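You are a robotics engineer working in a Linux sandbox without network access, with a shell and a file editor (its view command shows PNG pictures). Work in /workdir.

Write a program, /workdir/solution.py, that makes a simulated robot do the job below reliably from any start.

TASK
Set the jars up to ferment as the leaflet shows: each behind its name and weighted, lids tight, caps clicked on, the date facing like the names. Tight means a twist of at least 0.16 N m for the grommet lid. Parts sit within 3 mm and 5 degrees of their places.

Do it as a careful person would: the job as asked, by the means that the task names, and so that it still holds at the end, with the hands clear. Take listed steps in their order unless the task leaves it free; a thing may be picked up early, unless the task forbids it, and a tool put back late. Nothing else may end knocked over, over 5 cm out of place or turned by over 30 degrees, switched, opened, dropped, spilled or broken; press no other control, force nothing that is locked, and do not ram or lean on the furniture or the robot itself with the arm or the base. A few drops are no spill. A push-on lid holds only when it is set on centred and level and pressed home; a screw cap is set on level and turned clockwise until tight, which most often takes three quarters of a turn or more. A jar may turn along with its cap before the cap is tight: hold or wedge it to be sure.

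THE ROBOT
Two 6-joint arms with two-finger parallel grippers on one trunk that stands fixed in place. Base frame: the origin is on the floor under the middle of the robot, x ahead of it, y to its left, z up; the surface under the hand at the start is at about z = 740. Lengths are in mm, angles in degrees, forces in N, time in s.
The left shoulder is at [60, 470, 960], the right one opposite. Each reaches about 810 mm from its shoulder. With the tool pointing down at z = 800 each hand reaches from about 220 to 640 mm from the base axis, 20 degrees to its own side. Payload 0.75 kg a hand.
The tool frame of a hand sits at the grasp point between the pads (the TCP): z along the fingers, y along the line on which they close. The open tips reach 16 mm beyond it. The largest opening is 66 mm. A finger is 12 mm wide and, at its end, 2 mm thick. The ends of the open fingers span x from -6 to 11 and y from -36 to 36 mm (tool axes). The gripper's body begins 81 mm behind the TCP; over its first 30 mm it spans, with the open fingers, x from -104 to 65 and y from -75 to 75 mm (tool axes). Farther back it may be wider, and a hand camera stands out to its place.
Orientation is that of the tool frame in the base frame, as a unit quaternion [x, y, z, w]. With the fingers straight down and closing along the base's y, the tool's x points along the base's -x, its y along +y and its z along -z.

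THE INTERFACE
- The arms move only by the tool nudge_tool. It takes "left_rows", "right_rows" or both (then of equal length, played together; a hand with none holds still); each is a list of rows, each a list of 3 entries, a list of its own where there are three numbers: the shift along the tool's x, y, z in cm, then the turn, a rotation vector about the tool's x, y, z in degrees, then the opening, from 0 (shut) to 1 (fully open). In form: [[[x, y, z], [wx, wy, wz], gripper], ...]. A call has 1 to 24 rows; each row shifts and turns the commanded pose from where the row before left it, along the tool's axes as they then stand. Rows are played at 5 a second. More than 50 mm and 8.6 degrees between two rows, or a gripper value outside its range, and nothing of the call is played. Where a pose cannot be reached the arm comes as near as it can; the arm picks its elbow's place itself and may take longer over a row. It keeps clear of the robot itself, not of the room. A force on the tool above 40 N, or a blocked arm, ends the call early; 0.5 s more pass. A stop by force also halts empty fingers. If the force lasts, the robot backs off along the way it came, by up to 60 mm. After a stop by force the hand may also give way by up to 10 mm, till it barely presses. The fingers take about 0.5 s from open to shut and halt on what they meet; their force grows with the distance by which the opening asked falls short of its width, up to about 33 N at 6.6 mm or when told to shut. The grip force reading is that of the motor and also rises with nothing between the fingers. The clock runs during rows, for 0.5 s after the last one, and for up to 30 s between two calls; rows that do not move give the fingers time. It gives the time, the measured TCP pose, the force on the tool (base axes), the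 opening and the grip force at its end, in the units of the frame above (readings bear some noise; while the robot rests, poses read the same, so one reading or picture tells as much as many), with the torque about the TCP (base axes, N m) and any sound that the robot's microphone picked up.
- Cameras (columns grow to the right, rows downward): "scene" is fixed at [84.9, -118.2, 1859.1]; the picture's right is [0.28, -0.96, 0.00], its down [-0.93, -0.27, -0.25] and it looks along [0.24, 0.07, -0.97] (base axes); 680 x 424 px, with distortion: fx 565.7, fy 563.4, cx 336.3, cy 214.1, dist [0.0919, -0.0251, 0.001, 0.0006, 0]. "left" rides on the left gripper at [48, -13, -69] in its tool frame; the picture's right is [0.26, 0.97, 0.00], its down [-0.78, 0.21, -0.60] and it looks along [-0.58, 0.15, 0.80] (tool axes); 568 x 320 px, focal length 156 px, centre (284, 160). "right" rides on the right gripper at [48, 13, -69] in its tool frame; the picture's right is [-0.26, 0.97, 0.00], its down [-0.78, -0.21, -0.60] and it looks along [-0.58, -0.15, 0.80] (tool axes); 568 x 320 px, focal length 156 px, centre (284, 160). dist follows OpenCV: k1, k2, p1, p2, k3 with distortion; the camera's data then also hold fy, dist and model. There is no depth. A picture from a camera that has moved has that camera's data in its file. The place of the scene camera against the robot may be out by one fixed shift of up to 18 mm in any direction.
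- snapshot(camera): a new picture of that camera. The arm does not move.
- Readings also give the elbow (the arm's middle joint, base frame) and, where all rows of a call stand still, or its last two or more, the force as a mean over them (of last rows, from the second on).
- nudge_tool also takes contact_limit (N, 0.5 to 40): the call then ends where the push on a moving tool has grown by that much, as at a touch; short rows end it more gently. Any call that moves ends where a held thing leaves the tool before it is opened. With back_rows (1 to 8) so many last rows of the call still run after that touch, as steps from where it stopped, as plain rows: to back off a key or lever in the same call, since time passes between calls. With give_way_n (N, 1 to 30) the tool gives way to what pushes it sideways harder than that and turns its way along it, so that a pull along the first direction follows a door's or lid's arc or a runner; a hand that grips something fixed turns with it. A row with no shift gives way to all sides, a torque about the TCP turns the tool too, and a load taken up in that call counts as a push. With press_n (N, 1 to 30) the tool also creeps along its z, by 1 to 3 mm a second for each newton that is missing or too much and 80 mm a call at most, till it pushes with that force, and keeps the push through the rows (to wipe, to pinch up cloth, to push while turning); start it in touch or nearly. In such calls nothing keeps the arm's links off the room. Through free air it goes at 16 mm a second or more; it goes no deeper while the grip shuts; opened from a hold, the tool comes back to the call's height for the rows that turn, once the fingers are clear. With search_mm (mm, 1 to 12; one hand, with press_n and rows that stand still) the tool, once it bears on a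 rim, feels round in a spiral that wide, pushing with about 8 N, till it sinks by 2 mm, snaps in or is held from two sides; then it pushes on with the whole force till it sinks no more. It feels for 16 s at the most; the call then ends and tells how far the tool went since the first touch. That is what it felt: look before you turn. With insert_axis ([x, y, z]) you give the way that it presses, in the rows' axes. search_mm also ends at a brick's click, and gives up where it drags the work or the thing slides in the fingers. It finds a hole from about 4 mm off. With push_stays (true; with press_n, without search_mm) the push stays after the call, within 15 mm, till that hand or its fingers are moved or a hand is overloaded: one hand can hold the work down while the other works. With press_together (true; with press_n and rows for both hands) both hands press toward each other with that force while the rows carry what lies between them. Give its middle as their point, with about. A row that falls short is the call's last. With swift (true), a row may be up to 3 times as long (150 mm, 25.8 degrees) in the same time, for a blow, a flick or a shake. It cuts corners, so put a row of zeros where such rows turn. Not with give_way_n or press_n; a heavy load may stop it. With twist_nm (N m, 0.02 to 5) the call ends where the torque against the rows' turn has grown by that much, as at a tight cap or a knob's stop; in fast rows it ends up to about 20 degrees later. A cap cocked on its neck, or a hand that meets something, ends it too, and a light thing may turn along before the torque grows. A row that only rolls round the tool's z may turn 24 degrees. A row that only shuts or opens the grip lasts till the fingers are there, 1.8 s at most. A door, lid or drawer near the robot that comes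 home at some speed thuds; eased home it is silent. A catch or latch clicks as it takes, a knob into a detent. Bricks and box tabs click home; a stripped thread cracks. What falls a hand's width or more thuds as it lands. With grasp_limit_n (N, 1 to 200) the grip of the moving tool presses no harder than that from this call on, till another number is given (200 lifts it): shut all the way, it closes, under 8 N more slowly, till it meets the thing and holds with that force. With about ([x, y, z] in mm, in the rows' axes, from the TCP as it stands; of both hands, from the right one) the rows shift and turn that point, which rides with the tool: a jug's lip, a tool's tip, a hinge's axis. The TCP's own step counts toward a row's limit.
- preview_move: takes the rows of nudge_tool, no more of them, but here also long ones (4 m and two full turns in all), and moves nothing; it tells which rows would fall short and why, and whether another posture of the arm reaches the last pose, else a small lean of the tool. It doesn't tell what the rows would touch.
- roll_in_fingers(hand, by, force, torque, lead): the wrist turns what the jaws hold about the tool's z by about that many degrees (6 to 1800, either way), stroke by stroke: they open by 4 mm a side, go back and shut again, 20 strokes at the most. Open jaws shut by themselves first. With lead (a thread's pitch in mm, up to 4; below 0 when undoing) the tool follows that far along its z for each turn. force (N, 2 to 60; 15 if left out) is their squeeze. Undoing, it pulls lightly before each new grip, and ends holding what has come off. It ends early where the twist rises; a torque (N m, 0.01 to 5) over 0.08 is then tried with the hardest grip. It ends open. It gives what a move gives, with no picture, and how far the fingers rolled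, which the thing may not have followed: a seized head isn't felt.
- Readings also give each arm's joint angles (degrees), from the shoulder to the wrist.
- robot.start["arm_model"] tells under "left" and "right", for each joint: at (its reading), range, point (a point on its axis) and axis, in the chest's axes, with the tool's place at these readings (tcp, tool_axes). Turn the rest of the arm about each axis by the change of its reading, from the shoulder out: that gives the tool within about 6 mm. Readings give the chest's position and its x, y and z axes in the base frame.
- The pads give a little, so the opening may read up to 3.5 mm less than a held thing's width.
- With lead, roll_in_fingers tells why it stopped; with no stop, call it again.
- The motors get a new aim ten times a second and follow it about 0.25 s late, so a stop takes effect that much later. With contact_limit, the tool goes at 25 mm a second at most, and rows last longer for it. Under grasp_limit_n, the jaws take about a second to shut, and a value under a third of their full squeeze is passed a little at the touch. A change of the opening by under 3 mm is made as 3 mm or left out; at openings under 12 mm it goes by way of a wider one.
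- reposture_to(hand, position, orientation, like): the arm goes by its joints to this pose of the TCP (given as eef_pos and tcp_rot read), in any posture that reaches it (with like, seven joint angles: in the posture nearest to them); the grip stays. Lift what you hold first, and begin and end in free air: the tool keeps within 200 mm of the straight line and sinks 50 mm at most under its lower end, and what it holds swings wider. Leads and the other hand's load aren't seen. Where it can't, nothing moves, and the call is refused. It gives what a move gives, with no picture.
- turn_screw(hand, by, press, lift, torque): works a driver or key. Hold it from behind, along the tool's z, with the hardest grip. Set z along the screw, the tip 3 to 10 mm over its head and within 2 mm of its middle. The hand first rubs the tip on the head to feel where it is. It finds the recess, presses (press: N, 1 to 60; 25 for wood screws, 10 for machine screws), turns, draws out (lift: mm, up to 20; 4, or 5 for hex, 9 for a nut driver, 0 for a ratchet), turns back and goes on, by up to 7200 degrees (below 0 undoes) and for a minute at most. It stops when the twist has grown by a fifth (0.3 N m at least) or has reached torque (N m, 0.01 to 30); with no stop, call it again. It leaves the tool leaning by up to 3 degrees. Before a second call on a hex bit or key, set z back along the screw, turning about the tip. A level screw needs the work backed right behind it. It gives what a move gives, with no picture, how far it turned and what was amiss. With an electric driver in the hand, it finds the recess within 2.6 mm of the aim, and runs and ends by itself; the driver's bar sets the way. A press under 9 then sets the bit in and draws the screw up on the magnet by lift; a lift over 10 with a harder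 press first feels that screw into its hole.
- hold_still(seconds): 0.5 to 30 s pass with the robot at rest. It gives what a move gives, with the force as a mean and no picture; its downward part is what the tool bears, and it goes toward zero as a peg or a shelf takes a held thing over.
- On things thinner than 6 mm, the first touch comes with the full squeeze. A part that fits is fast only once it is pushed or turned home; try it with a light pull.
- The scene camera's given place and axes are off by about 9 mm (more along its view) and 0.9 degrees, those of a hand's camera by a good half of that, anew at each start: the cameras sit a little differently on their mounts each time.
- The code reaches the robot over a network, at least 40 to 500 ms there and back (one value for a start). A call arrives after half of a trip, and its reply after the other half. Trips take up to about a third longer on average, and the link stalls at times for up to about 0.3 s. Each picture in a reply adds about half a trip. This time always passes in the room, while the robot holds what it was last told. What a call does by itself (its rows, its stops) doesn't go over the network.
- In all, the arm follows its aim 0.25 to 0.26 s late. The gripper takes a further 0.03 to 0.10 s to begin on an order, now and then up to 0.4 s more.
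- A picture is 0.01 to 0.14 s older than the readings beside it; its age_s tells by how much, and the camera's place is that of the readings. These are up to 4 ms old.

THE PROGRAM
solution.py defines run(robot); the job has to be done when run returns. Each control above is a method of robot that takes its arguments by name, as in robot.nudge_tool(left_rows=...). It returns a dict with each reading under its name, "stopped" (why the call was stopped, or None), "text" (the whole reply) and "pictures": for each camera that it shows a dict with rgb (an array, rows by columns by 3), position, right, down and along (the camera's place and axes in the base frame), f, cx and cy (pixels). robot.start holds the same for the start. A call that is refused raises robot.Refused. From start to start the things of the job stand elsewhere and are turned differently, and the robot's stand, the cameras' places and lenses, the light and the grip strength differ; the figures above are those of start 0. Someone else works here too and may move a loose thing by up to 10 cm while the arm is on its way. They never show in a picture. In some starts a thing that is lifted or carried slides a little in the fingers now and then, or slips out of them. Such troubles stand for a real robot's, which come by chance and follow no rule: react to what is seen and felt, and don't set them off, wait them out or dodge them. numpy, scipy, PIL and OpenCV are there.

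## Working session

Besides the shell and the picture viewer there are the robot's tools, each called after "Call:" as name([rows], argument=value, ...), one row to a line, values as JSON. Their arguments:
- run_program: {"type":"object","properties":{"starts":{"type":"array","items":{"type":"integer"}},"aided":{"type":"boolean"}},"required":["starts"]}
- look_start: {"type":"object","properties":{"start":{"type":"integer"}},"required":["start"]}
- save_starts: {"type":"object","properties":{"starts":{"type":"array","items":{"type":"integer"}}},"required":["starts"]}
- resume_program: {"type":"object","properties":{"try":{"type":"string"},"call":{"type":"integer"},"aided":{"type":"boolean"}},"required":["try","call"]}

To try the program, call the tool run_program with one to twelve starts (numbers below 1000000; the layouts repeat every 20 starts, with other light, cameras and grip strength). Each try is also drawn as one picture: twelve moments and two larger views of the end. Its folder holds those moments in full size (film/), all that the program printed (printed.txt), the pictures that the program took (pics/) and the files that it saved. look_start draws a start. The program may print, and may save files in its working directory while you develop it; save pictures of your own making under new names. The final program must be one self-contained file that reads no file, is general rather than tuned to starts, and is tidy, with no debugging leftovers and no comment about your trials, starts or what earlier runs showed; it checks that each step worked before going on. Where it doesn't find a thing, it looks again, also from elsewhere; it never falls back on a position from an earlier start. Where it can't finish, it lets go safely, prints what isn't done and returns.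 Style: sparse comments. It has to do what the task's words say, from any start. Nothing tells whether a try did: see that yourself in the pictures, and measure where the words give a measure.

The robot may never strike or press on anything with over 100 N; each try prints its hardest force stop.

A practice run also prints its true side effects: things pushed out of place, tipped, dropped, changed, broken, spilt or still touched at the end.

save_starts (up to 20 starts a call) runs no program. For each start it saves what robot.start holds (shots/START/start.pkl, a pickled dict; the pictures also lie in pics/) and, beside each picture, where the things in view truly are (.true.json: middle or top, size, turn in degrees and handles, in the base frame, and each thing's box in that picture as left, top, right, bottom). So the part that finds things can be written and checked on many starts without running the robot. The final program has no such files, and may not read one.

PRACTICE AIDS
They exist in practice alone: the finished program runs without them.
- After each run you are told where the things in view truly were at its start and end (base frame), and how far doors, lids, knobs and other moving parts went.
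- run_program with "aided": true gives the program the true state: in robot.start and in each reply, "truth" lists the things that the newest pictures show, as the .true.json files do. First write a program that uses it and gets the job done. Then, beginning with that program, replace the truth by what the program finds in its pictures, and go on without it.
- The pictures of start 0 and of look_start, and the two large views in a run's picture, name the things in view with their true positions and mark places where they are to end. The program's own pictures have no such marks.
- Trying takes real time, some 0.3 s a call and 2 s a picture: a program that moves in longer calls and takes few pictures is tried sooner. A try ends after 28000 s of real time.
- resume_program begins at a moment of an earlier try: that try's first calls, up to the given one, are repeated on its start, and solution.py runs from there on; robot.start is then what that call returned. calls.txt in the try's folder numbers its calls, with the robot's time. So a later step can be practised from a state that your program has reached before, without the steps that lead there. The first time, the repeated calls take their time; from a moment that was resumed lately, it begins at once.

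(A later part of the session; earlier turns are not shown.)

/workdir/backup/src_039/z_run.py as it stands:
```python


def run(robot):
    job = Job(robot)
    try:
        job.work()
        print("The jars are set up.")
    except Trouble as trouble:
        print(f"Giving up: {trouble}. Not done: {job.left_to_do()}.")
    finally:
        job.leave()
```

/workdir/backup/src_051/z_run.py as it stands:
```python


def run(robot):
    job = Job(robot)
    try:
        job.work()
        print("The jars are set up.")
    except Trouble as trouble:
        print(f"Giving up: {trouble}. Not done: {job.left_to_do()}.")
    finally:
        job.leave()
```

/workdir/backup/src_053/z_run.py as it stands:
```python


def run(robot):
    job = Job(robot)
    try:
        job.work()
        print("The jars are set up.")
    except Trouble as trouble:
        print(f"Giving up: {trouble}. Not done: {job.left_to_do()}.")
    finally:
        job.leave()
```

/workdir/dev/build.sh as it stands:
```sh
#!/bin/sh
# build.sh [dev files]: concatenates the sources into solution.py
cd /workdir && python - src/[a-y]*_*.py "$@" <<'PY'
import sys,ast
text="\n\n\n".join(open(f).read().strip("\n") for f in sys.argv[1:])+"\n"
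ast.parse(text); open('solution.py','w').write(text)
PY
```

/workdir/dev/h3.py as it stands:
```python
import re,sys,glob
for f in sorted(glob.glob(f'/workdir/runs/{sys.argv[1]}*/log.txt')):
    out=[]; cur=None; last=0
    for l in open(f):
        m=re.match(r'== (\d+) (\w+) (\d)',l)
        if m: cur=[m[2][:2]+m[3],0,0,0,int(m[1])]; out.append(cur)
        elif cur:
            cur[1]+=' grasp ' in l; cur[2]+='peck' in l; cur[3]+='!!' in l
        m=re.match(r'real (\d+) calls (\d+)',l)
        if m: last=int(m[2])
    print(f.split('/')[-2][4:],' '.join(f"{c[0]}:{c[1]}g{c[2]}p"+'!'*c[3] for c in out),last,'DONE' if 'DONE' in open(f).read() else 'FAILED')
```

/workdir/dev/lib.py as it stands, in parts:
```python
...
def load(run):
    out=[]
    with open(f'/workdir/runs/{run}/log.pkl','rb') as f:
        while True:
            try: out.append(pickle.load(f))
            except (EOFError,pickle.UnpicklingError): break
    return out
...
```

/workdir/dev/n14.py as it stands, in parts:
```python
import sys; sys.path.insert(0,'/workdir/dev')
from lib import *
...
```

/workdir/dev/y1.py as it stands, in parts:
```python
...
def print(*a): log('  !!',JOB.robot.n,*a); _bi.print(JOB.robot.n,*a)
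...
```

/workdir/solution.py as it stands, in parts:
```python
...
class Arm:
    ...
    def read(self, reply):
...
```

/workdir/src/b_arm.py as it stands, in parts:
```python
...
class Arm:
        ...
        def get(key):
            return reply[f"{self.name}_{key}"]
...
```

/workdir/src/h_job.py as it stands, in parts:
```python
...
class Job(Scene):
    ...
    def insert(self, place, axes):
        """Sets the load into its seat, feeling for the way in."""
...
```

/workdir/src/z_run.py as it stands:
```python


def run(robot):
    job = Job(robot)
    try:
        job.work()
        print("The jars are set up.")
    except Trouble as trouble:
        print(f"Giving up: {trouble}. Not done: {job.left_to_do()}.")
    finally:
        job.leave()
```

Call:
run_program(starts=[222,225,227,229,233,235,236,224], aided=true)

```text
start 222: the program ran to its end; ended at 1129 s after 753 calls; force stops 0; side effects: none; picture: runs/053_start222/film.png
truly, at the start (base frame, mm): chili jar middle [499.0, 194.0, 804.0], turned -155.0 degrees; glass weight middle [340.0, 270.0, 765.0], turned -90.0 degrees; airlock middle [505.0, -320.0, 791.0], turned -90.0 degrees; mustard green jar middle [485.0, 95.0, 804.0], turned -90.0 degrees; glass weight middle [340.0, 190.0, 765.0], turned -90.0 degrees; airlock middle [505.0, -390.0, 791.0], turned -90.0 degrees; carrot jar middle [485.0, 275.0, 804.0], turned -90.0 degrees; glass weight middle [340.0, 110.0, 765.0], turned -90.0 degrees; airlock middle [505.0, -460.0, 791.0], turned -90.0 degrees; date slate middle [400.0, -355.0, 789.0], turned -90.0 degrees; grommet lid middle [495.0, 0.0, 767.0], turned -90.0 degrees; dust cap middle [310.0, -309.0, 760.0], turned 31.0 degrees; grommet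 lid middle [508.0, -98.0, 767.0], turned -15.0 degrees; dust cap middle [305.0, -395.0, 760.0], turned -90.0 degrees; grommet lid middle [480.0, -214.0, 767.0], turned -41.0 degrees; dust cap middle [305.0, -470.0, 760.0], turned -90.0 degrees
truly, at the end (base frame, mm): chili jar middle [349.0, 0.0, 814.0], turned 168.0 degrees; glass weight middle [348.0, -1.0, 851.0], turned -124.0 degrees; mustard green jar middle [350.0, -100.0, 814.0], turned -95.0 degrees; airlock middle [351.0, -100.0, 898.0], turned -93.0 degrees; carrot jar middle [350.0, -200.0, 814.0], turned -170.0 degrees; glass weight middle [351.0, -200.0, 851.0], turned -112.0 degrees; airlock middle [350.0, -200.0, 898.0], turned -48.0 degrees; date slate middle [394.0, -150.0, 799.0], turned -90.0 degrees; grommet lid middle [349.0, 0.0, 866.0], turned -147.0 degrees; dust cap middle [349.0, 0.0, 930.0], turned 52.0 degrees; grommet lid middle [350.0, -100.0, 866.0], turned -35.0 degrees; dust cap middle [351.0, -100.0, 930.0], turned -55.0 degrees; grommet lid middle [350.0, -200.0, 866.0], turned -68.0 degrees; dust cap middle [350.0, -200.0, 930.0], turned -47.0 degrees
122 the jar is not where it was.

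start 225: the program ran to its end; ended at 989 s after 681 calls; force stops 0; side effects: none; picture: runs/053_start225/film.png
truly, at the start (base frame, mm): chili jar middle [453.0, 297.0, 804.0], turned 73.0 degrees; glass weight middle [283.0, 386.0, 765.0], turned 152.0 degrees; airlock middle [455.0, -220.0, 791.0], turned -90.0 degrees; mustard green jar middle [435.0, 195.0, 804.0], turned -90.0 degrees; glass weight middle [287.0, 276.0, 765.0], turned 8.0 degrees; airlock middle [455.0, -290.0, 791.0], turned -90.0 degrees; carrot jar middle [435.0, 375.0, 804.0], turned -90.0 degrees; glass weight middle [290.0, 210.0, 765.0], turned -90.0 degrees; airlock middle [455.0, -360.0, 791.0], turned -90.0 degrees; date slate middle [350.0, -255.0, 789.0], turned -90.0 degrees; grommet lid middle [445.0, 100.0, 767.0], turned -90.0 degrees; dust cap middle [255.0, -220.0, 760.0], turned -90.0 degrees; grommet lid middle [426.0, 17.0, 767.0], turned 10.0 degrees; dust cap middle [255.0, -295.0, 760.0], turned -90.0 degrees; grommet lid middle [445.0, -100.0, 767.0], turned -90.0 degrees; dust cap middle [265.0, -401.0, 760.0], turned -78.0 degrees
truly, at the end (base frame, mm): chili jar middle [299.0, 99.0, 814.0], turned 33.0 degrees; glass weight middle [301.0, 101.0, 851.0], turned 107.0 degrees; airlock middle [299.0, 99.0, 898.0], turned -69.0 degrees; mustard green jar middle [299.0, -1.0, 814.0], turned -130.0 degrees; airlock middle [299.0, -1.0, 898.0], turned -81.0 degrees; carrot jar middle [300.0, -100.0, 814.0], turned -126.0 degrees; glass weight middle [300.0, -101.0, 851.0], turned -124.0 degrees; airlock middle [300.0, -100.0, 898.0], turned -78.0 degrees; date slate middle [344.0, -49.0, 799.0], turned -90.0 degrees; grommet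 lid middle [299.0, 99.0, 866.0], turned -142.0 degrees; dust cap middle [299.0, 99.0, 930.0], turned -121.0 degrees; grommet lid middle [299.0, -1.0, 866.0], turned -31.0 degrees; dust cap middle [299.0, -1.0, 930.0], turned -23.0 degrees; grommet lid middle [300.0, -100.0, 866.0], turned -113.0 degrees; dust cap middle [300.0, -100.0, 930.0], turned -39.0 degrees

start 227: the program ran to its end; ended at 1237 s after 754 calls; force stops 0; side effects: none; picture: runs/053_start227/film.png
truly, at the start (base frame, mm): chili jar middle [435.0, 235.0, 804.0], turned -90.0 degrees; glass weight middle [290.0, 320.0, 765.0], turned -90.0 degrees; airlock middle [455.0, -270.0, 791.0], turned -90.0 degrees; mustard green jar middle [425.0, 126.0, 804.0], turned 99.0 degrees; glass weight middle [290.0, 240.0, 765.0], turned -90.0 degrees; airlock middle [455.0, -340.0, 791.0], turned -90.0 degrees; carrot jar middle [435.0, 325.0, 804.0], turned -90.0 degrees; glass weight middle [290.0, 160.0, 765.0], turned -90.0 degrees; airlock middle [455.0, -410.0, 791.0], turned -90.0 degrees; date slate middle [350.0, -305.0, 789.0], turned -90.0 degrees; grommet lid middle [445.0, 33.0, 767.0], turned -44.0 degrees; dust cap middle [255.0, -270.0, 760.0], turned -90.0 degrees; grommet lid middle [453.0, -98.0, 767.0], turned 157.0 degrees; dust cap middle [255.0, -345.0, 760.0], turned -90.0 degrees; grommet lid middle [433.0, -197.0, 767.0], turned 140.0 degrees; dust cap middle [255.0, -420.0, 760.0], turned -90.0 degrees
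truly, at the end (base frame, mm): chili jar middle [298.0, 50.0, 814.0], turned -114.0 degrees; glass weight middle [297.0, 50.0, 851.0], turned -113.0 degrees; airlock middle [298.0, 50.0, 898.0], turned -68.0 degrees; mustard green jar middle [300.0, -51.0, 814.0], turned -35.0 degrees; airlock middle [300.0, -51.0, 898.0], turned -77.0 degrees; carrot jar middle [299.0, -150.0, 814.0], turned -135.0 degrees; glass weight middle [300.0, -152.0, 851.0], turned -140.0 degrees; airlock middle [299.0, -150.0, 898.0], turned -45.0 degrees; date slate middle [344.0, -101.0, 799.0], turned -90.0 degrees; grommet lid middle [298.0, 50.0, 866.0], turned -88.0 degrees; dust cap middle [298.0, 50.0, 930.0], turned -130.0 degrees; grommet lid middle [300.0, -51.0, 866.0], turned 16.0 degrees; dust cap middle [300.0, -51.0, 930.0], turned -36.0 degrees; grommet lid middle [299.0, -150.0, 866.0], turned 84.0 degrees; dust cap middle [299.0, -150.0, 930.0], turned -37.0 degrees; fermenting set leaflet middle [663.0, -281.0, 873.0], turned -82.0 degrees

start 229: the program ran to its end; ended at 1291 s after 849 calls; force stops 0; side effects: none; picture: runs/053_start229/film.png
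truly, at the start (base frame, mm): chili jar middle [535.0, 135.0, 804.0], turned -90.0 degrees; glass weight middle [390.0, 220.0, 765.0], turned -90.0 degrees; airlock middle [555.0, -370.0, 791.0], turned -90.0 degrees; mustard green jar middle [535.0, 45.0, 804.0], turned -90.0 degrees; glass weight middle [390.0, 140.0, 765.0], turned -90.0 degrees; airlock middle [555.0, -440.0, 791.0], turned -90.0 degrees; carrot jar middle [530.0, 245.0, 804.0], turned -97.0 degrees; glass weight middle [390.0, 60.0, 765.0], turned -90.0 degrees; airlock middle [555.0, -510.0, 791.0], turned -90.0 degrees; date slate middle [450.0, -405.0, 789.0], turned -90.0 degrees; grommet lid middle [538.0, -61.0, 767.0], turned -121.0 degrees; dust cap middle [355.0, -370.0, 760.0], turned -90.0 degrees; grommet lid middle [545.0, -150.0, 767.0], turned -90.0 degrees; dust cap middle [355.0, -445.0, 760.0], turned -90.0 degrees; grommet lid middle [545.0, -250.0, 767.0], turned -90.0 degrees; dust cap middle [355.0, -551.0, 760.0], turned -13.0 degrees
truly, at the end (base frame, mm): chili jar middle [400.0, -52.0, 814.0], turned -128.0 degrees; glass weight middle [400.0, -52.0, 851.0], turned -126.0 degrees; airlock middle [401.0, -51.0, 898.0], turned -95.0 degrees; mustard green jar middle [400.0, -151.0, 814.0], turned -131.0 degrees; glass weight middle [400.0, -151.0, 851.0], turned 173.0 degrees; airlock middle [400.0, -151.0, 898.0], turned -52.0 degrees; carrot jar middle [399.0, -251.0, 814.0], turned 65.0 degrees; glass weight middle [397.0, -250.0, 851.0], turned 110.0 degrees; airlock middle [399.0, -251.0, 898.0], turned -51.0 degrees; grommet lid middle [400.0, -52.0, 866.0], turned -156.0 degrees; dust cap middle [401.0, -51.0, 930.0], turned -58.0 degrees; grommet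 lid middle [400.0, -151.0, 866.0], turned -108.0 degrees; dust cap middle [400.0, -151.0, 930.0], turned -53.0 degrees; grommet lid middle [399.0, -251.0, 866.0], turned 109.0 degrees; dust cap middle [399.0, -251.0, 930.0], turned 37.0 degrees; jar caddy middle [407.0, -151.0, 772.0], turned -90.0 degrees

start 233: the program ran to its end; ended at 1566 s after 903 calls; force stops 0; side effects: none; picture: runs/053_start233/film.png
truly, at the start (base frame, mm): chili jar middle [535.0, 335.0, 804.0], turned -90.0 degrees; glass weight middle [390.0, 406.0, 765.0], turned 55.0 degrees; airlock middle [555.0, -170.0, 791.0], turned -90.0 degrees; mustard green jar middle [535.0, 245.0, 804.0], turned -90.0 degrees; glass weight middle [390.0, 340.0, 765.0], turned -90.0 degrees; airlock middle [555.0, -240.0, 791.0], turned -90.0 degrees; carrot jar middle [535.0, 425.0, 804.0], turned -90.0 degrees; glass weight middle [405.0, 241.0, 765.0], turned 20.0 degrees; airlock middle [555.0, -310.0, 791.0], turned -90.0 degrees; date slate middle [450.0, -205.0, 789.0], turned -90.0 degrees; grommet lid middle [525.0, 131.0, 767.0], turned 32.0 degrees; dust cap middle [355.0, -170.0, 760.0], turned -90.0 degrees; grommet lid middle [536.0, 38.0, 767.0], turned 103.0 degrees; dust cap middle [355.0, -245.0, 760.0], turned -90.0 degrees; grommet lid middle [545.0, -50.0, 767.0], turned -90.0 degrees; dust cap middle [355.0, -320.0, 760.0], turned -90.0 degrees
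truly, at the end (base frame, mm): chili jar middle [399.0, 150.0, 814.0], turned 140.0 degrees; glass weight middle [400.0, 148.0, 851.0], turned -83.0 degrees; airlock middle [398.0, 150.0, 898.0], turned -30.0 degrees; mustard green jar middle [399.0, 50.0, 814.0], turned -119.0 degrees; glass weight middle [398.0, 50.0, 851.0], turned -137.0 degrees; airlock middle [399.0, 50.0, 898.0], turned -44.0 degrees; carrot jar middle [400.0, -49.0, 814.0], turned -155.0 degrees; glass weight middle [398.0, -50.0, 851.0], turned -36.0 degrees; airlock middle [400.0, -49.0, 898.0], turned -87.0 degrees; date slate middle [444.0, 0.0, 799.0], turned -90.0 degrees; grommet lid middle [399.0, 150.0, 866.0], turned -96.0 degrees; dust cap middle [398.0, 150.0, 930.0], turned -179.0 degrees; grommet lid middle [399.0, 50.0, 866.0], turned 72.0 degrees; dust cap middle [399.0, 50.0, 930.0], turned -75.0 degrees; grommet lid middle [400.0, -49.0, 866.0], turned -157.0 degrees; dust cap middle [400.0, -49.0, 930.0], turned -65.0 degrees
791 the cap is not where it was.

start 235: the program ran to its end; ended at 1550 s after 844 calls; force stops 0; side effects: none; picture: runs/053_start235/film.png
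truly, at the start (base frame, mm): chili jar middle [535.0, 185.0, 804.0], turned -90.0 degrees; glass weight middle [407.0, 286.0, 765.0], turned -111.0 degrees; airlock middle [555.0, -320.0, 791.0], turned -90.0 degrees; mustard green jar middle [520.0, 105.0, 804.0], turned 105.0 degrees; glass weight middle [390.0, 190.0, 765.0], turned -90.0 degrees; airlock middle [555.0, -390.0, 791.0], turned -90.0 degrees; carrot jar middle [535.0, 275.0, 804.0], turned -90.0 degrees; glass weight middle [383.0, 91.0, 765.0], turned 147.0 degrees; airlock middle [555.0, -460.0, 791.0], turned -90.0 degrees; date slate middle [450.0, -355.0, 789.0], turned -90.0 degrees; grommet lid middle [545.0, 0.0, 767.0], turned -90.0 degrees; dust cap middle [371.0, -307.0, 760.0], turned 146.0 degrees; grommet lid middle [534.0, -79.0, 767.0], turned 8.0 degrees; dust cap middle [355.0, -395.0, 760.0], turned -90.0 degrees; grommet lid middle [550.0, -223.0, 767.0], turned 22.0 degrees; dust cap middle [363.0, -496.0, 760.0], turned -61.0 degrees
truly, at the end (base frame, mm): chili jar middle [400.0, -2.0, 814.0], turned -154.0 degrees; glass weight middle [401.0, -1.0, 851.0], turned -176.0 degrees; airlock middle [400.0, -2.0, 898.0], turned -38.0 degrees; mustard green jar middle [400.0, -101.0, 814.0], turned 63.0 degrees; glass weight middle [401.0, -100.0, 851.0], turned -99.0 degrees; airlock middle [400.0, -101.0, 898.0], turned -97.0 degrees; carrot jar middle [399.0, -201.0, 814.0], turned 98.0 degrees; glass weight middle [399.0, -203.0, 851.0], turned 30.0 degrees; airlock middle [399.0, -201.0, 898.0], turned -52.0 degrees; date slate middle [443.0, -151.0, 799.0], turned -90.0 degrees; grommet lid middle [400.0, -2.0, 866.0], turned -145.0 degrees; dust cap middle [400.0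, -2.0, 930.0], turned 171.0 degrees; grommet lid middle [400.0, -101.0, 866.0], turned 23.0 degrees; dust cap middle [400.0, -101.0, 930.0], turned -57.0 degrees; grommet lid middle [399.0, -201.0, 866.0], turned -143.0 degrees; dust cap middle [399.0, -201.0, 930.0], turned -18.0 degrees

start 236: the program ran to its end; ended at 1210 s after 806 calls; force stops 0; side effects: none; picture: runs/053_start236/film.png
truly, at the start (base frame, mm): chili jar middle [435.0, 185.0, 804.0], turned -90.0 degrees; glass weight middle [290.0, 270.0, 765.0], turned -90.0 degrees; airlock middle [455.0, -320.0, 791.0], turned -90.0 degrees; mustard green jar middle [435.0, 95.0, 804.0], turned -90.0 degrees; glass weight middle [290.0, 190.0, 765.0], turned -90.0 degrees; airlock middle [455.0, -390.0, 791.0], turned -90.0 degrees; carrot jar middle [435.0, 275.0, 804.0], turned -90.0 degrees; glass weight middle [290.0, 110.0, 765.0], turned -90.0 degrees; airlock middle [455.0, -460.0, 791.0], turned -90.0 degrees; date slate middle [350.0, -355.0, 789.0], turned -90.0 degrees; grommet lid middle [463.0, -19.0, 767.0], turned -128.0 degrees; dust cap middle [255.0, -320.0, 760.0], turned -90.0 degrees; grommet lid middle [462.0, -149.0, 767.0], turned -54.0 degrees; dust cap middle [255.0, -395.0, 760.0], turned -90.0 degrees; grommet lid middle [448.0, -253.0, 767.0], turned -28.0 degrees; dust cap middle [258.0, -486.0, 760.0], turned 45.0 degrees
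truly, at the end (base frame, mm): chili jar middle [300.0, -2.0, 814.0], turned -129.0 degrees; glass weight middle [298.0, -3.0, 851.0], turned -126.0 degrees; airlock middle [300.0, -2.0, 898.0], turned -77.0 degrees; mustard green jar middle [299.0, -102.0, 814.0], turned -160.0 degrees; glass weight middle [297.0, -103.0, 851.0], turned -167.0 degrees; airlock middle [299.0, -102.0, 898.0], turned -85.0 degrees; carrot jar middle [298.0, -201.0, 814.0], turned -115.0 degrees; glass weight middle [298.0, -204.0, 851.0], turned 145.0 degrees; airlock middle [298.0, -201.0, 898.0], turned -44.0 degrees; date slate middle [343.0, -152.0, 799.0], turned -90.0 degrees; grommet lid middle [300.0, -2.0, 866.0], turned -141.0 degrees; dust cap middle [300.0, -2.0, 930.0], turned -64.0 degrees; grommet lid middle [299.0, -102.0, 866.0], turned -138.0 degrees; dust cap middle [299.0, -102.0, 930.0], turned -53.0 degrees; grommet lid middle [298.0, -201.0, 866.0], turned -131.0 degrees; dust cap middle [298.0, -201.0, 930.0], turned 94.0 degrees
190 stopped in row 1 (left hand): the held thing left the tool; the commanded pose is now the measured one.
766 stopped in row 4 (right hand): the held thing left the tool; the commanded pose is now the measured one.

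start 224: the program ran to its end; ended at 1231 s after 751 calls; force stops 0; side effects: none; picture: runs/053_start224/film.png
truly, at the start (base frame, mm): chili jar middle [535.0, 235.0, 804.0], turned -90.0 degrees; glass weight middle [390.0, 320.0, 765.0], turned -90.0 degrees; airlock middle [555.0, -270.0, 791.0], turned -90.0 degrees; mustard green jar middle [532.0, 128.0, 804.0], turned 71.0 degrees; glass weight middle [390.0, 240.0, 765.0], turned -90.0 degrees; airlock middle [555.0, -340.0, 791.0], turned -90.0 degrees; carrot jar middle [535.0, 325.0, 804.0], turned -90.0 degrees; glass weight middle [390.0, 160.0, 765.0], turned -90.0 degrees; airlock middle [555.0, -410.0, 791.0], turned -90.0 degrees; date slate middle [450.0, -305.0, 789.0], turned -90.0 degrees; grommet lid middle [545.0, 50.0, 767.0], turned -90.0 degrees; dust cap middle [364.0, -282.0, 760.0], turned -18.0 degrees; grommet lid middle [545.0, -50.0, 767.0], turned -90.0 degrees; dust cap middle [355.0, -345.0, 760.0], turned -90.0 degrees; grommet lid middle [545.0, -150.0, 767.0], turned -90.0 degrees; dust cap middle [355.0, -420.0, 760.0], turned -90.0 degrees
truly, at the end (base frame, mm): chili jar middle [400.0, 49.0, 814.0], turned -131.0 degrees; glass weight middle [399.0, 49.0, 851.0], turned -132.0 degrees; airlock middle [400.0, 49.0, 898.0], turned -40.0 degrees; mustard green jar middle [400.0, -49.0, 814.0], turned 23.0 degrees; glass weight middle [400.0, -51.0, 851.0], turned -142.0 degrees; airlock middle [400.0, -50.0, 898.0], turned -84.0 degrees; carrot jar middle [401.0, -150.0, 814.0], turned -146.0 degrees; glass weight middle [402.0, -149.0, 851.0], turned -91.0 degrees; airlock middle [400.0, -150.0, 898.0], turned -57.0 degrees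; date slate middle [445.0, -100.0, 799.0], turned -90.0 degrees; grommet lid middle [400.0, 49.0, 866.0], turned -135.0 degrees; dust cap middle [400.0, 49.0, 930.0], turned -23.0 degrees; grommet lid middle [400.0, -49.0, 866.0], turned -89.0 degrees; dust cap middle [400.0, -50.0, 930.0], turned -62.0 degrees; grommet lid middle [401.0, -150.0, 866.0], turned -139.0 degrees; dust cap middle [400.0, -150.0, 930.0], turned -56.0 degrees
```

```bash
cd /workdir; python dev/h3.py 053; grep -n "!!" runs/053*/log.txt | cut -c1-200
```

```text
start222 sl3:1g1p ja2:3g1p! ja1:1g2p ja0:1g1p we2:2g1p we1:1g1p we0:1g1p li2:2g1p li1:2g1p li0:3g1p ai0:1g1p ai1:1g1p ai2:1g1p ca0:1g2p ca1:1g2p ca2:1g1p 753 DONE
start224 sl3:1g1p ja2:2g1p ja1:1g1p ja0:1g1p we2:2g1p we1:1g1p we0:1g1p li2:2g1p li1:3g1p li0:3g1p ai0:1g1p ai1:1g1p ai2:1g1p ca0:1g2p ca1:1g3p ca2:1g1p 751 DONE
start225 sl3:1g1p ja2:1g1p ja1:1g1p ja0:1g1p we2:1g1p we1:1g1p we0:1g1p li2:2g1p li1:2g1p li0:2g1p ai0:1g1p ai1:1g1p ai2:1g1p ca0:1g1p ca1:1g1p ca2:1g1p 681 DONE
start227 sl3:1g1p ja2:2g1p ja1:1g1p ja0:1g1p we2:2g1p we1:1g1p we0:1g1p li2:2g1p li1:3g1p li0:2g1p ai0:1g1p ai1:1g1p ai2:1g1p ca0:1g1p ca1:1g9p ca2:1g1p 754 DONE
start229 sl3:1g1p ja2:2g1p ja1:2g1p ja0:1g1p we2:2g1p we1:2g1p we0:1g1p li2:3g1p li1:2g1p li0:3g1p ai0:1g1p ai1:1g1p ai2:1g6p ca0:1g1p ca1:1g3p ca2:1g1p 849 DONE
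start233 sl3:1g11p ja2:1g1p ja1:1g1p ja0:1g1p we2:1g1p we1:1g1p we0:1g1p li2:3g2p li1:3g1p li0:2g1p ai0:1g1p ai1:1g1p ai2:1g1p ca0:2g6p ca1:2g2p! ca2:1g6p 903 DONE
start235 sl3:1g1p ja2:2g1p ja1:2g1p ja0:1g1p we2:2g1p we1:2g1p we0:1g1p li2:3g1p li1:3g1p li0:3g1p ai0:1g1p ai1:1g1p ai2:1g1p ca0:1g1p ca1:1g1p ca2:1g1p 844 DONE
start236 sl3:1g2p ja2:2g1p ja1:1g1p ja0:2g1p! we2:2g1p we1:1g1p we0:1g1p li2:2g1p li1:3g1p li0:3g1p ai0:1g1p ai1:1g1p ai2:1g1p ca0:1g1p ca1:1g1p ca2:2g1p! 806 DONE
runs/053_start222/log.txt:28:  !! 122 the jar is not where it was.
runs/053_start233/log.txt:257:  !! 791 the cap is not where it was.
runs/053_start236/log.txt:55:  !! 190 stopped in row 1 (left hand): the held thing left the tool; the commanded pose is now the measured one.
runs/053_start236/log.txt:263:  !! 766 stopped in row 4 (right hand): the held thing left the tool; the commanded pose is now the measured one.
```

```bash
cd /workdir && cat > dev/n15.py <<'E'
import sys; sys.path.insert(0,'/workdir/dev')
from lib import *
import glob,os
D=[]
for run in sorted(sum((glob.glob('/workdir/runs/'+p+'*') for p in sys.argv[1:]),[])):
    run=os.path.basename(run); n=0; H={}
    for name,kw,r in load(run)[1:]:
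        if name in('note','refused'): continue
        n+=1; T=r.get('truth') or []
        J=[t for t in T if t['name'].endswith(' jar') and 810<t['centre'][2]<816]
        for w in T:
            if w['name']=='glass weight' and abs(w['centre'][2]-851)<1.1:
                for j in J:
                    d=np.subtract(w['centre'],j['centre'])[:2]
                    if np.hypot(*d)<10: H.setdefault(j['name'][:3],[]).append((n,*d))
    s=''
    for k,h in H.items():
        h=np.array(h); a=h[(h[:,0]<h[0,0]+25)&(h[:,0]>h[0,0]+3)][:,1:]; a=a.mean(0) if len(a) else h[0,1:]; b=h[-25:,1:].mean(0); D.append((np.hypot(*a),np.hypot(*b)))
        s+=f' {k} {a.round(1)}->{b.round(1)}'
    print(run,s)
D=np.array(D); print(np.sort(D[:,0]).round(1)); print(np.sort(D[:,1]).round(1))
E
python dev/n15.py 053 051; grep -n "WEIGHT\|JAR = " -A2 src/d_things.py | head -60
```

```text
051_start200  car [-2.  0.]->[-1.  0.] mus [ 1. -1.]->[0. 0.] chi [-1. -2.]->[-1.  1.]
051_start201  car [0. 1.]->[0. 1.] mus [ 0. -1.]->[3. 0.] chi [ 0. -1.]->[0. 1.]
051_start203  car [-1.  0.]->[-1.  0.] mus [ 0. -1.]->[-3.  0.] chi [0. 0.]->[-3.  1.]
051_start204  car [-1.  2.]->[-1.  2.] mus [1. 0.]->[ 0. -1.] chi [ 1. -1.]->[0. 0.]
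051_start209  car [0. 0.]->[-2.  -0.1] mus [-1.  0.]->[0. 2.] chi [-1.  0.]->[-2. -1.]
051_start213  car [ 1. -1.]->[-1.  0.] mus [-2.  1.]->[-1.  2.] chi [0. 1.]->[-1.  2.]
051_start215  car [0. 0.]->[-0.9 -0.3] mus [1. 1.]->[1.  1.5] chi [ 1. -1.]->[-0.3  1. ]
051_start216  car [1. 2.]->[0. 2.] mus [ 0. -3.]->[0. 1.] chi [1. 0.]->[-2. -1.]
053_start222  car [1. 1.]->[ 1.1 -0.5] mus [ 0. -2.]->[ 0. -1.] chi [1. 0.]->[-1. -1.]
053_start224  car [1. 2.]->[1.5 1.2] mus [ 1. -2.]->[ 0. -2.] chi [0. 0.]->[-1.  0.]
053_start225  car [-2.  0.]->[-0.2 -1.2] mus [-1.  0.]->[0. 2.] chi [ 0. -1.]->[2. 2.]
053_start227  car [-1.  0.]->[ 0.5 -1.4] mus [ 0. -1.]->[-1.  0.] chi [ 0. -1.]->[-1.  0.]
053_start229  car [0. 0.]->[-2.  1.] mus [1. 2.]->[0. 0.] chi [0. 0.]->[0. 0.]
053_start233  car [ 0. -1.]->[-2.  -0.2] mus [ 0. -1.]->[-1.  0.] chi [ 2. -1.]->[ 1.7 -2. ]
053_start235  car [1. 0.]->[ 0.3 -2. ] mus [0. 1.]->[1. 1.] chi [0. 0.]->[1. 1.]
053_start236  car [1. 1.]->[ 0.6 -2.8] mus [ 1. -1.]->[-2. -1.] chi [-2.  0.]->[-2. -1.]
[0.  0.  0.  0.  0.  0.  0.  1.  1.  1.  1.  1.  1.  1.  1.  1.  1.  1.  1.  1.  1.  1.  1.  1.  1.  1.  1.  1.4 1.4 1.4 1.4 1.4 1.4 1.4 1.4 2.  2.  2.  2.  2.2 2.2 2.2 2.2 2.2 2.2 2.2 2.2 3. ]
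[0.  0.  0.  0.  1.  1.  1.  1.  1.  1.  1.  1.  1.  1.  1.  1.  1.  1.  1.2 1.3 1.4 1.4 1.4 1.4 1.4 1.8 1.9 2.  2.  2.  2.  2.  2.  2.  2.2 2.2 2.2 2.2 2.2 2.2 2.2 2.2 2.6 2.8 2.9 3.  3.  3.2]
27:JAR = Kind("jar", 28, 100, 55, 66, 68, 48, 20, 764, 26, weight=2.5)
28:WEIGHT = Kind("weight", 19, 22, 12, 21, 17, 34, 15, 840, 24, weight=0.3, tips=0)
29-LID = Kind("lid", 28, 27, 54, 66, 9, 34, 0, 858.3, 5.7)
30-AIRLOCK = Kind("airlock", 16, 66, 30.5, 50, 46, 36, 50, 864.8, 14.5, stands_alone=False)
--
99:    if kind is WEIGHT:
100-        return ring(18.75, 9) + ring(6.8, 9.3, eye, 1)
101-    if kind is LID:
--
163:    levels = {LID: (0, 17), WEIGHT: (0, 9), AIRLOCK: (22, 67)}.get(kind, (0, kind.height))
164-    return np.vstack([circle(kind.radius + 1.5, z * Z).points for z in levels] + [circle(6, 0 * Z).points])
165-
```

```bash
cd /workdir && ls -d runs/*/log.pkl | cut -d/ -f2 | cut -c1-3 | uniq -c | tr '\n' ' '; timeout 500 python dev/n15.py 027 029 031 038 040 2>&1 | tail -4
```

```text
      4 004       4 005       2 006       2 007       1 008       1 009       1 010       1 011       2 012       1 013       1 014       1 015       1 016       1 017       1 018       1 019       3 020       4 021      10 024       1 025       8 026      10 027       1 028       8 029       2 030       6 031       1 032       8 038       3 040       1 041       1 042       1 043       1 044       1 045       1 046       1 047       1 048       1 049       1 050       8 051       1 052       8 053  2.2 2.2 2.2 2.2 2.8 2.8 2.8]
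[0.  0.  0.  0.  0.  0.1 0.2 0.3 0.6 0.9 1.  1.  1.  1.  1.  1.  1.  1.  1.  1.  1.  1.  1.  1.  1.  1.  1.  1.  1.  1.  1.  1.  1.  1.  1.  1.  1.1 1.1 1.2 1.4 1.4 1.4 1.4 1.4 1.4 1.4 1.4 1.4 1.4
 1.4 1.4 1.4 1.4 1.4 1.4 1.4 1.4 1.4 1.5 1.6 1.9 1.9 2.  2.  2.  2.  2.  2.  2.  2.  2.  2.  2.  2.  2.  2.  2.  2.1 2.1 2.2 2.2 2.2 2.2 2.2 2.2 2.2 2.2 2.2 2.2 2.2 2.2 2.2 2.2 2.2 2.2 2.2 2.2 2.3
 2.3 2.8 2.8 2.8 3.  3.  3.2]
```

```bash
cd /workdir && dev/build.sh src/z_run.py && cp solution.py backup/solution_053.py && diff -r src backup/src_053 && wc -l solution.py && awk 'length>120' solution.py | wc -l && grep -n "open(\|pickle\|truth\|debug\|TODO\|print(" solution.py; python - <<'E'
import ast,re
src=open('/workdir/solution.py').read(); t=ast.parse(src)
defs=set()
for n in ast.walk(t):
    if isinstance(n,(ast.FunctionDef,ast.ClassDef)): defs.add(n.name)
for n in t.body:
    if isinstance(n,ast.Assign):
        for m in ast.walk(n.targets[0]):
            if isinstance(m,ast.Name): defs.add(m.id)
    if isinstance(n,(ast.Import,ast.ImportFrom)):
        for a in n.names: defs.add(a.asname or a.name)
print([d for d in defs if len(re.findall(r'\b'+d+r'\b',src))<2])
exec(compile(src,'s','exec'),{'__name__':'__main__'})
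print('ok')
E
```

```text
1710 solution.py
0
1674:                print(f"{trouble}.")
1706:        print("The jars are set up.")
1708:        print(f"Giving up: {trouble}. Not done: {job.left_to_do()}.")
['__getitem__', '__matmul__', '__str__', '__add__']
ok
```

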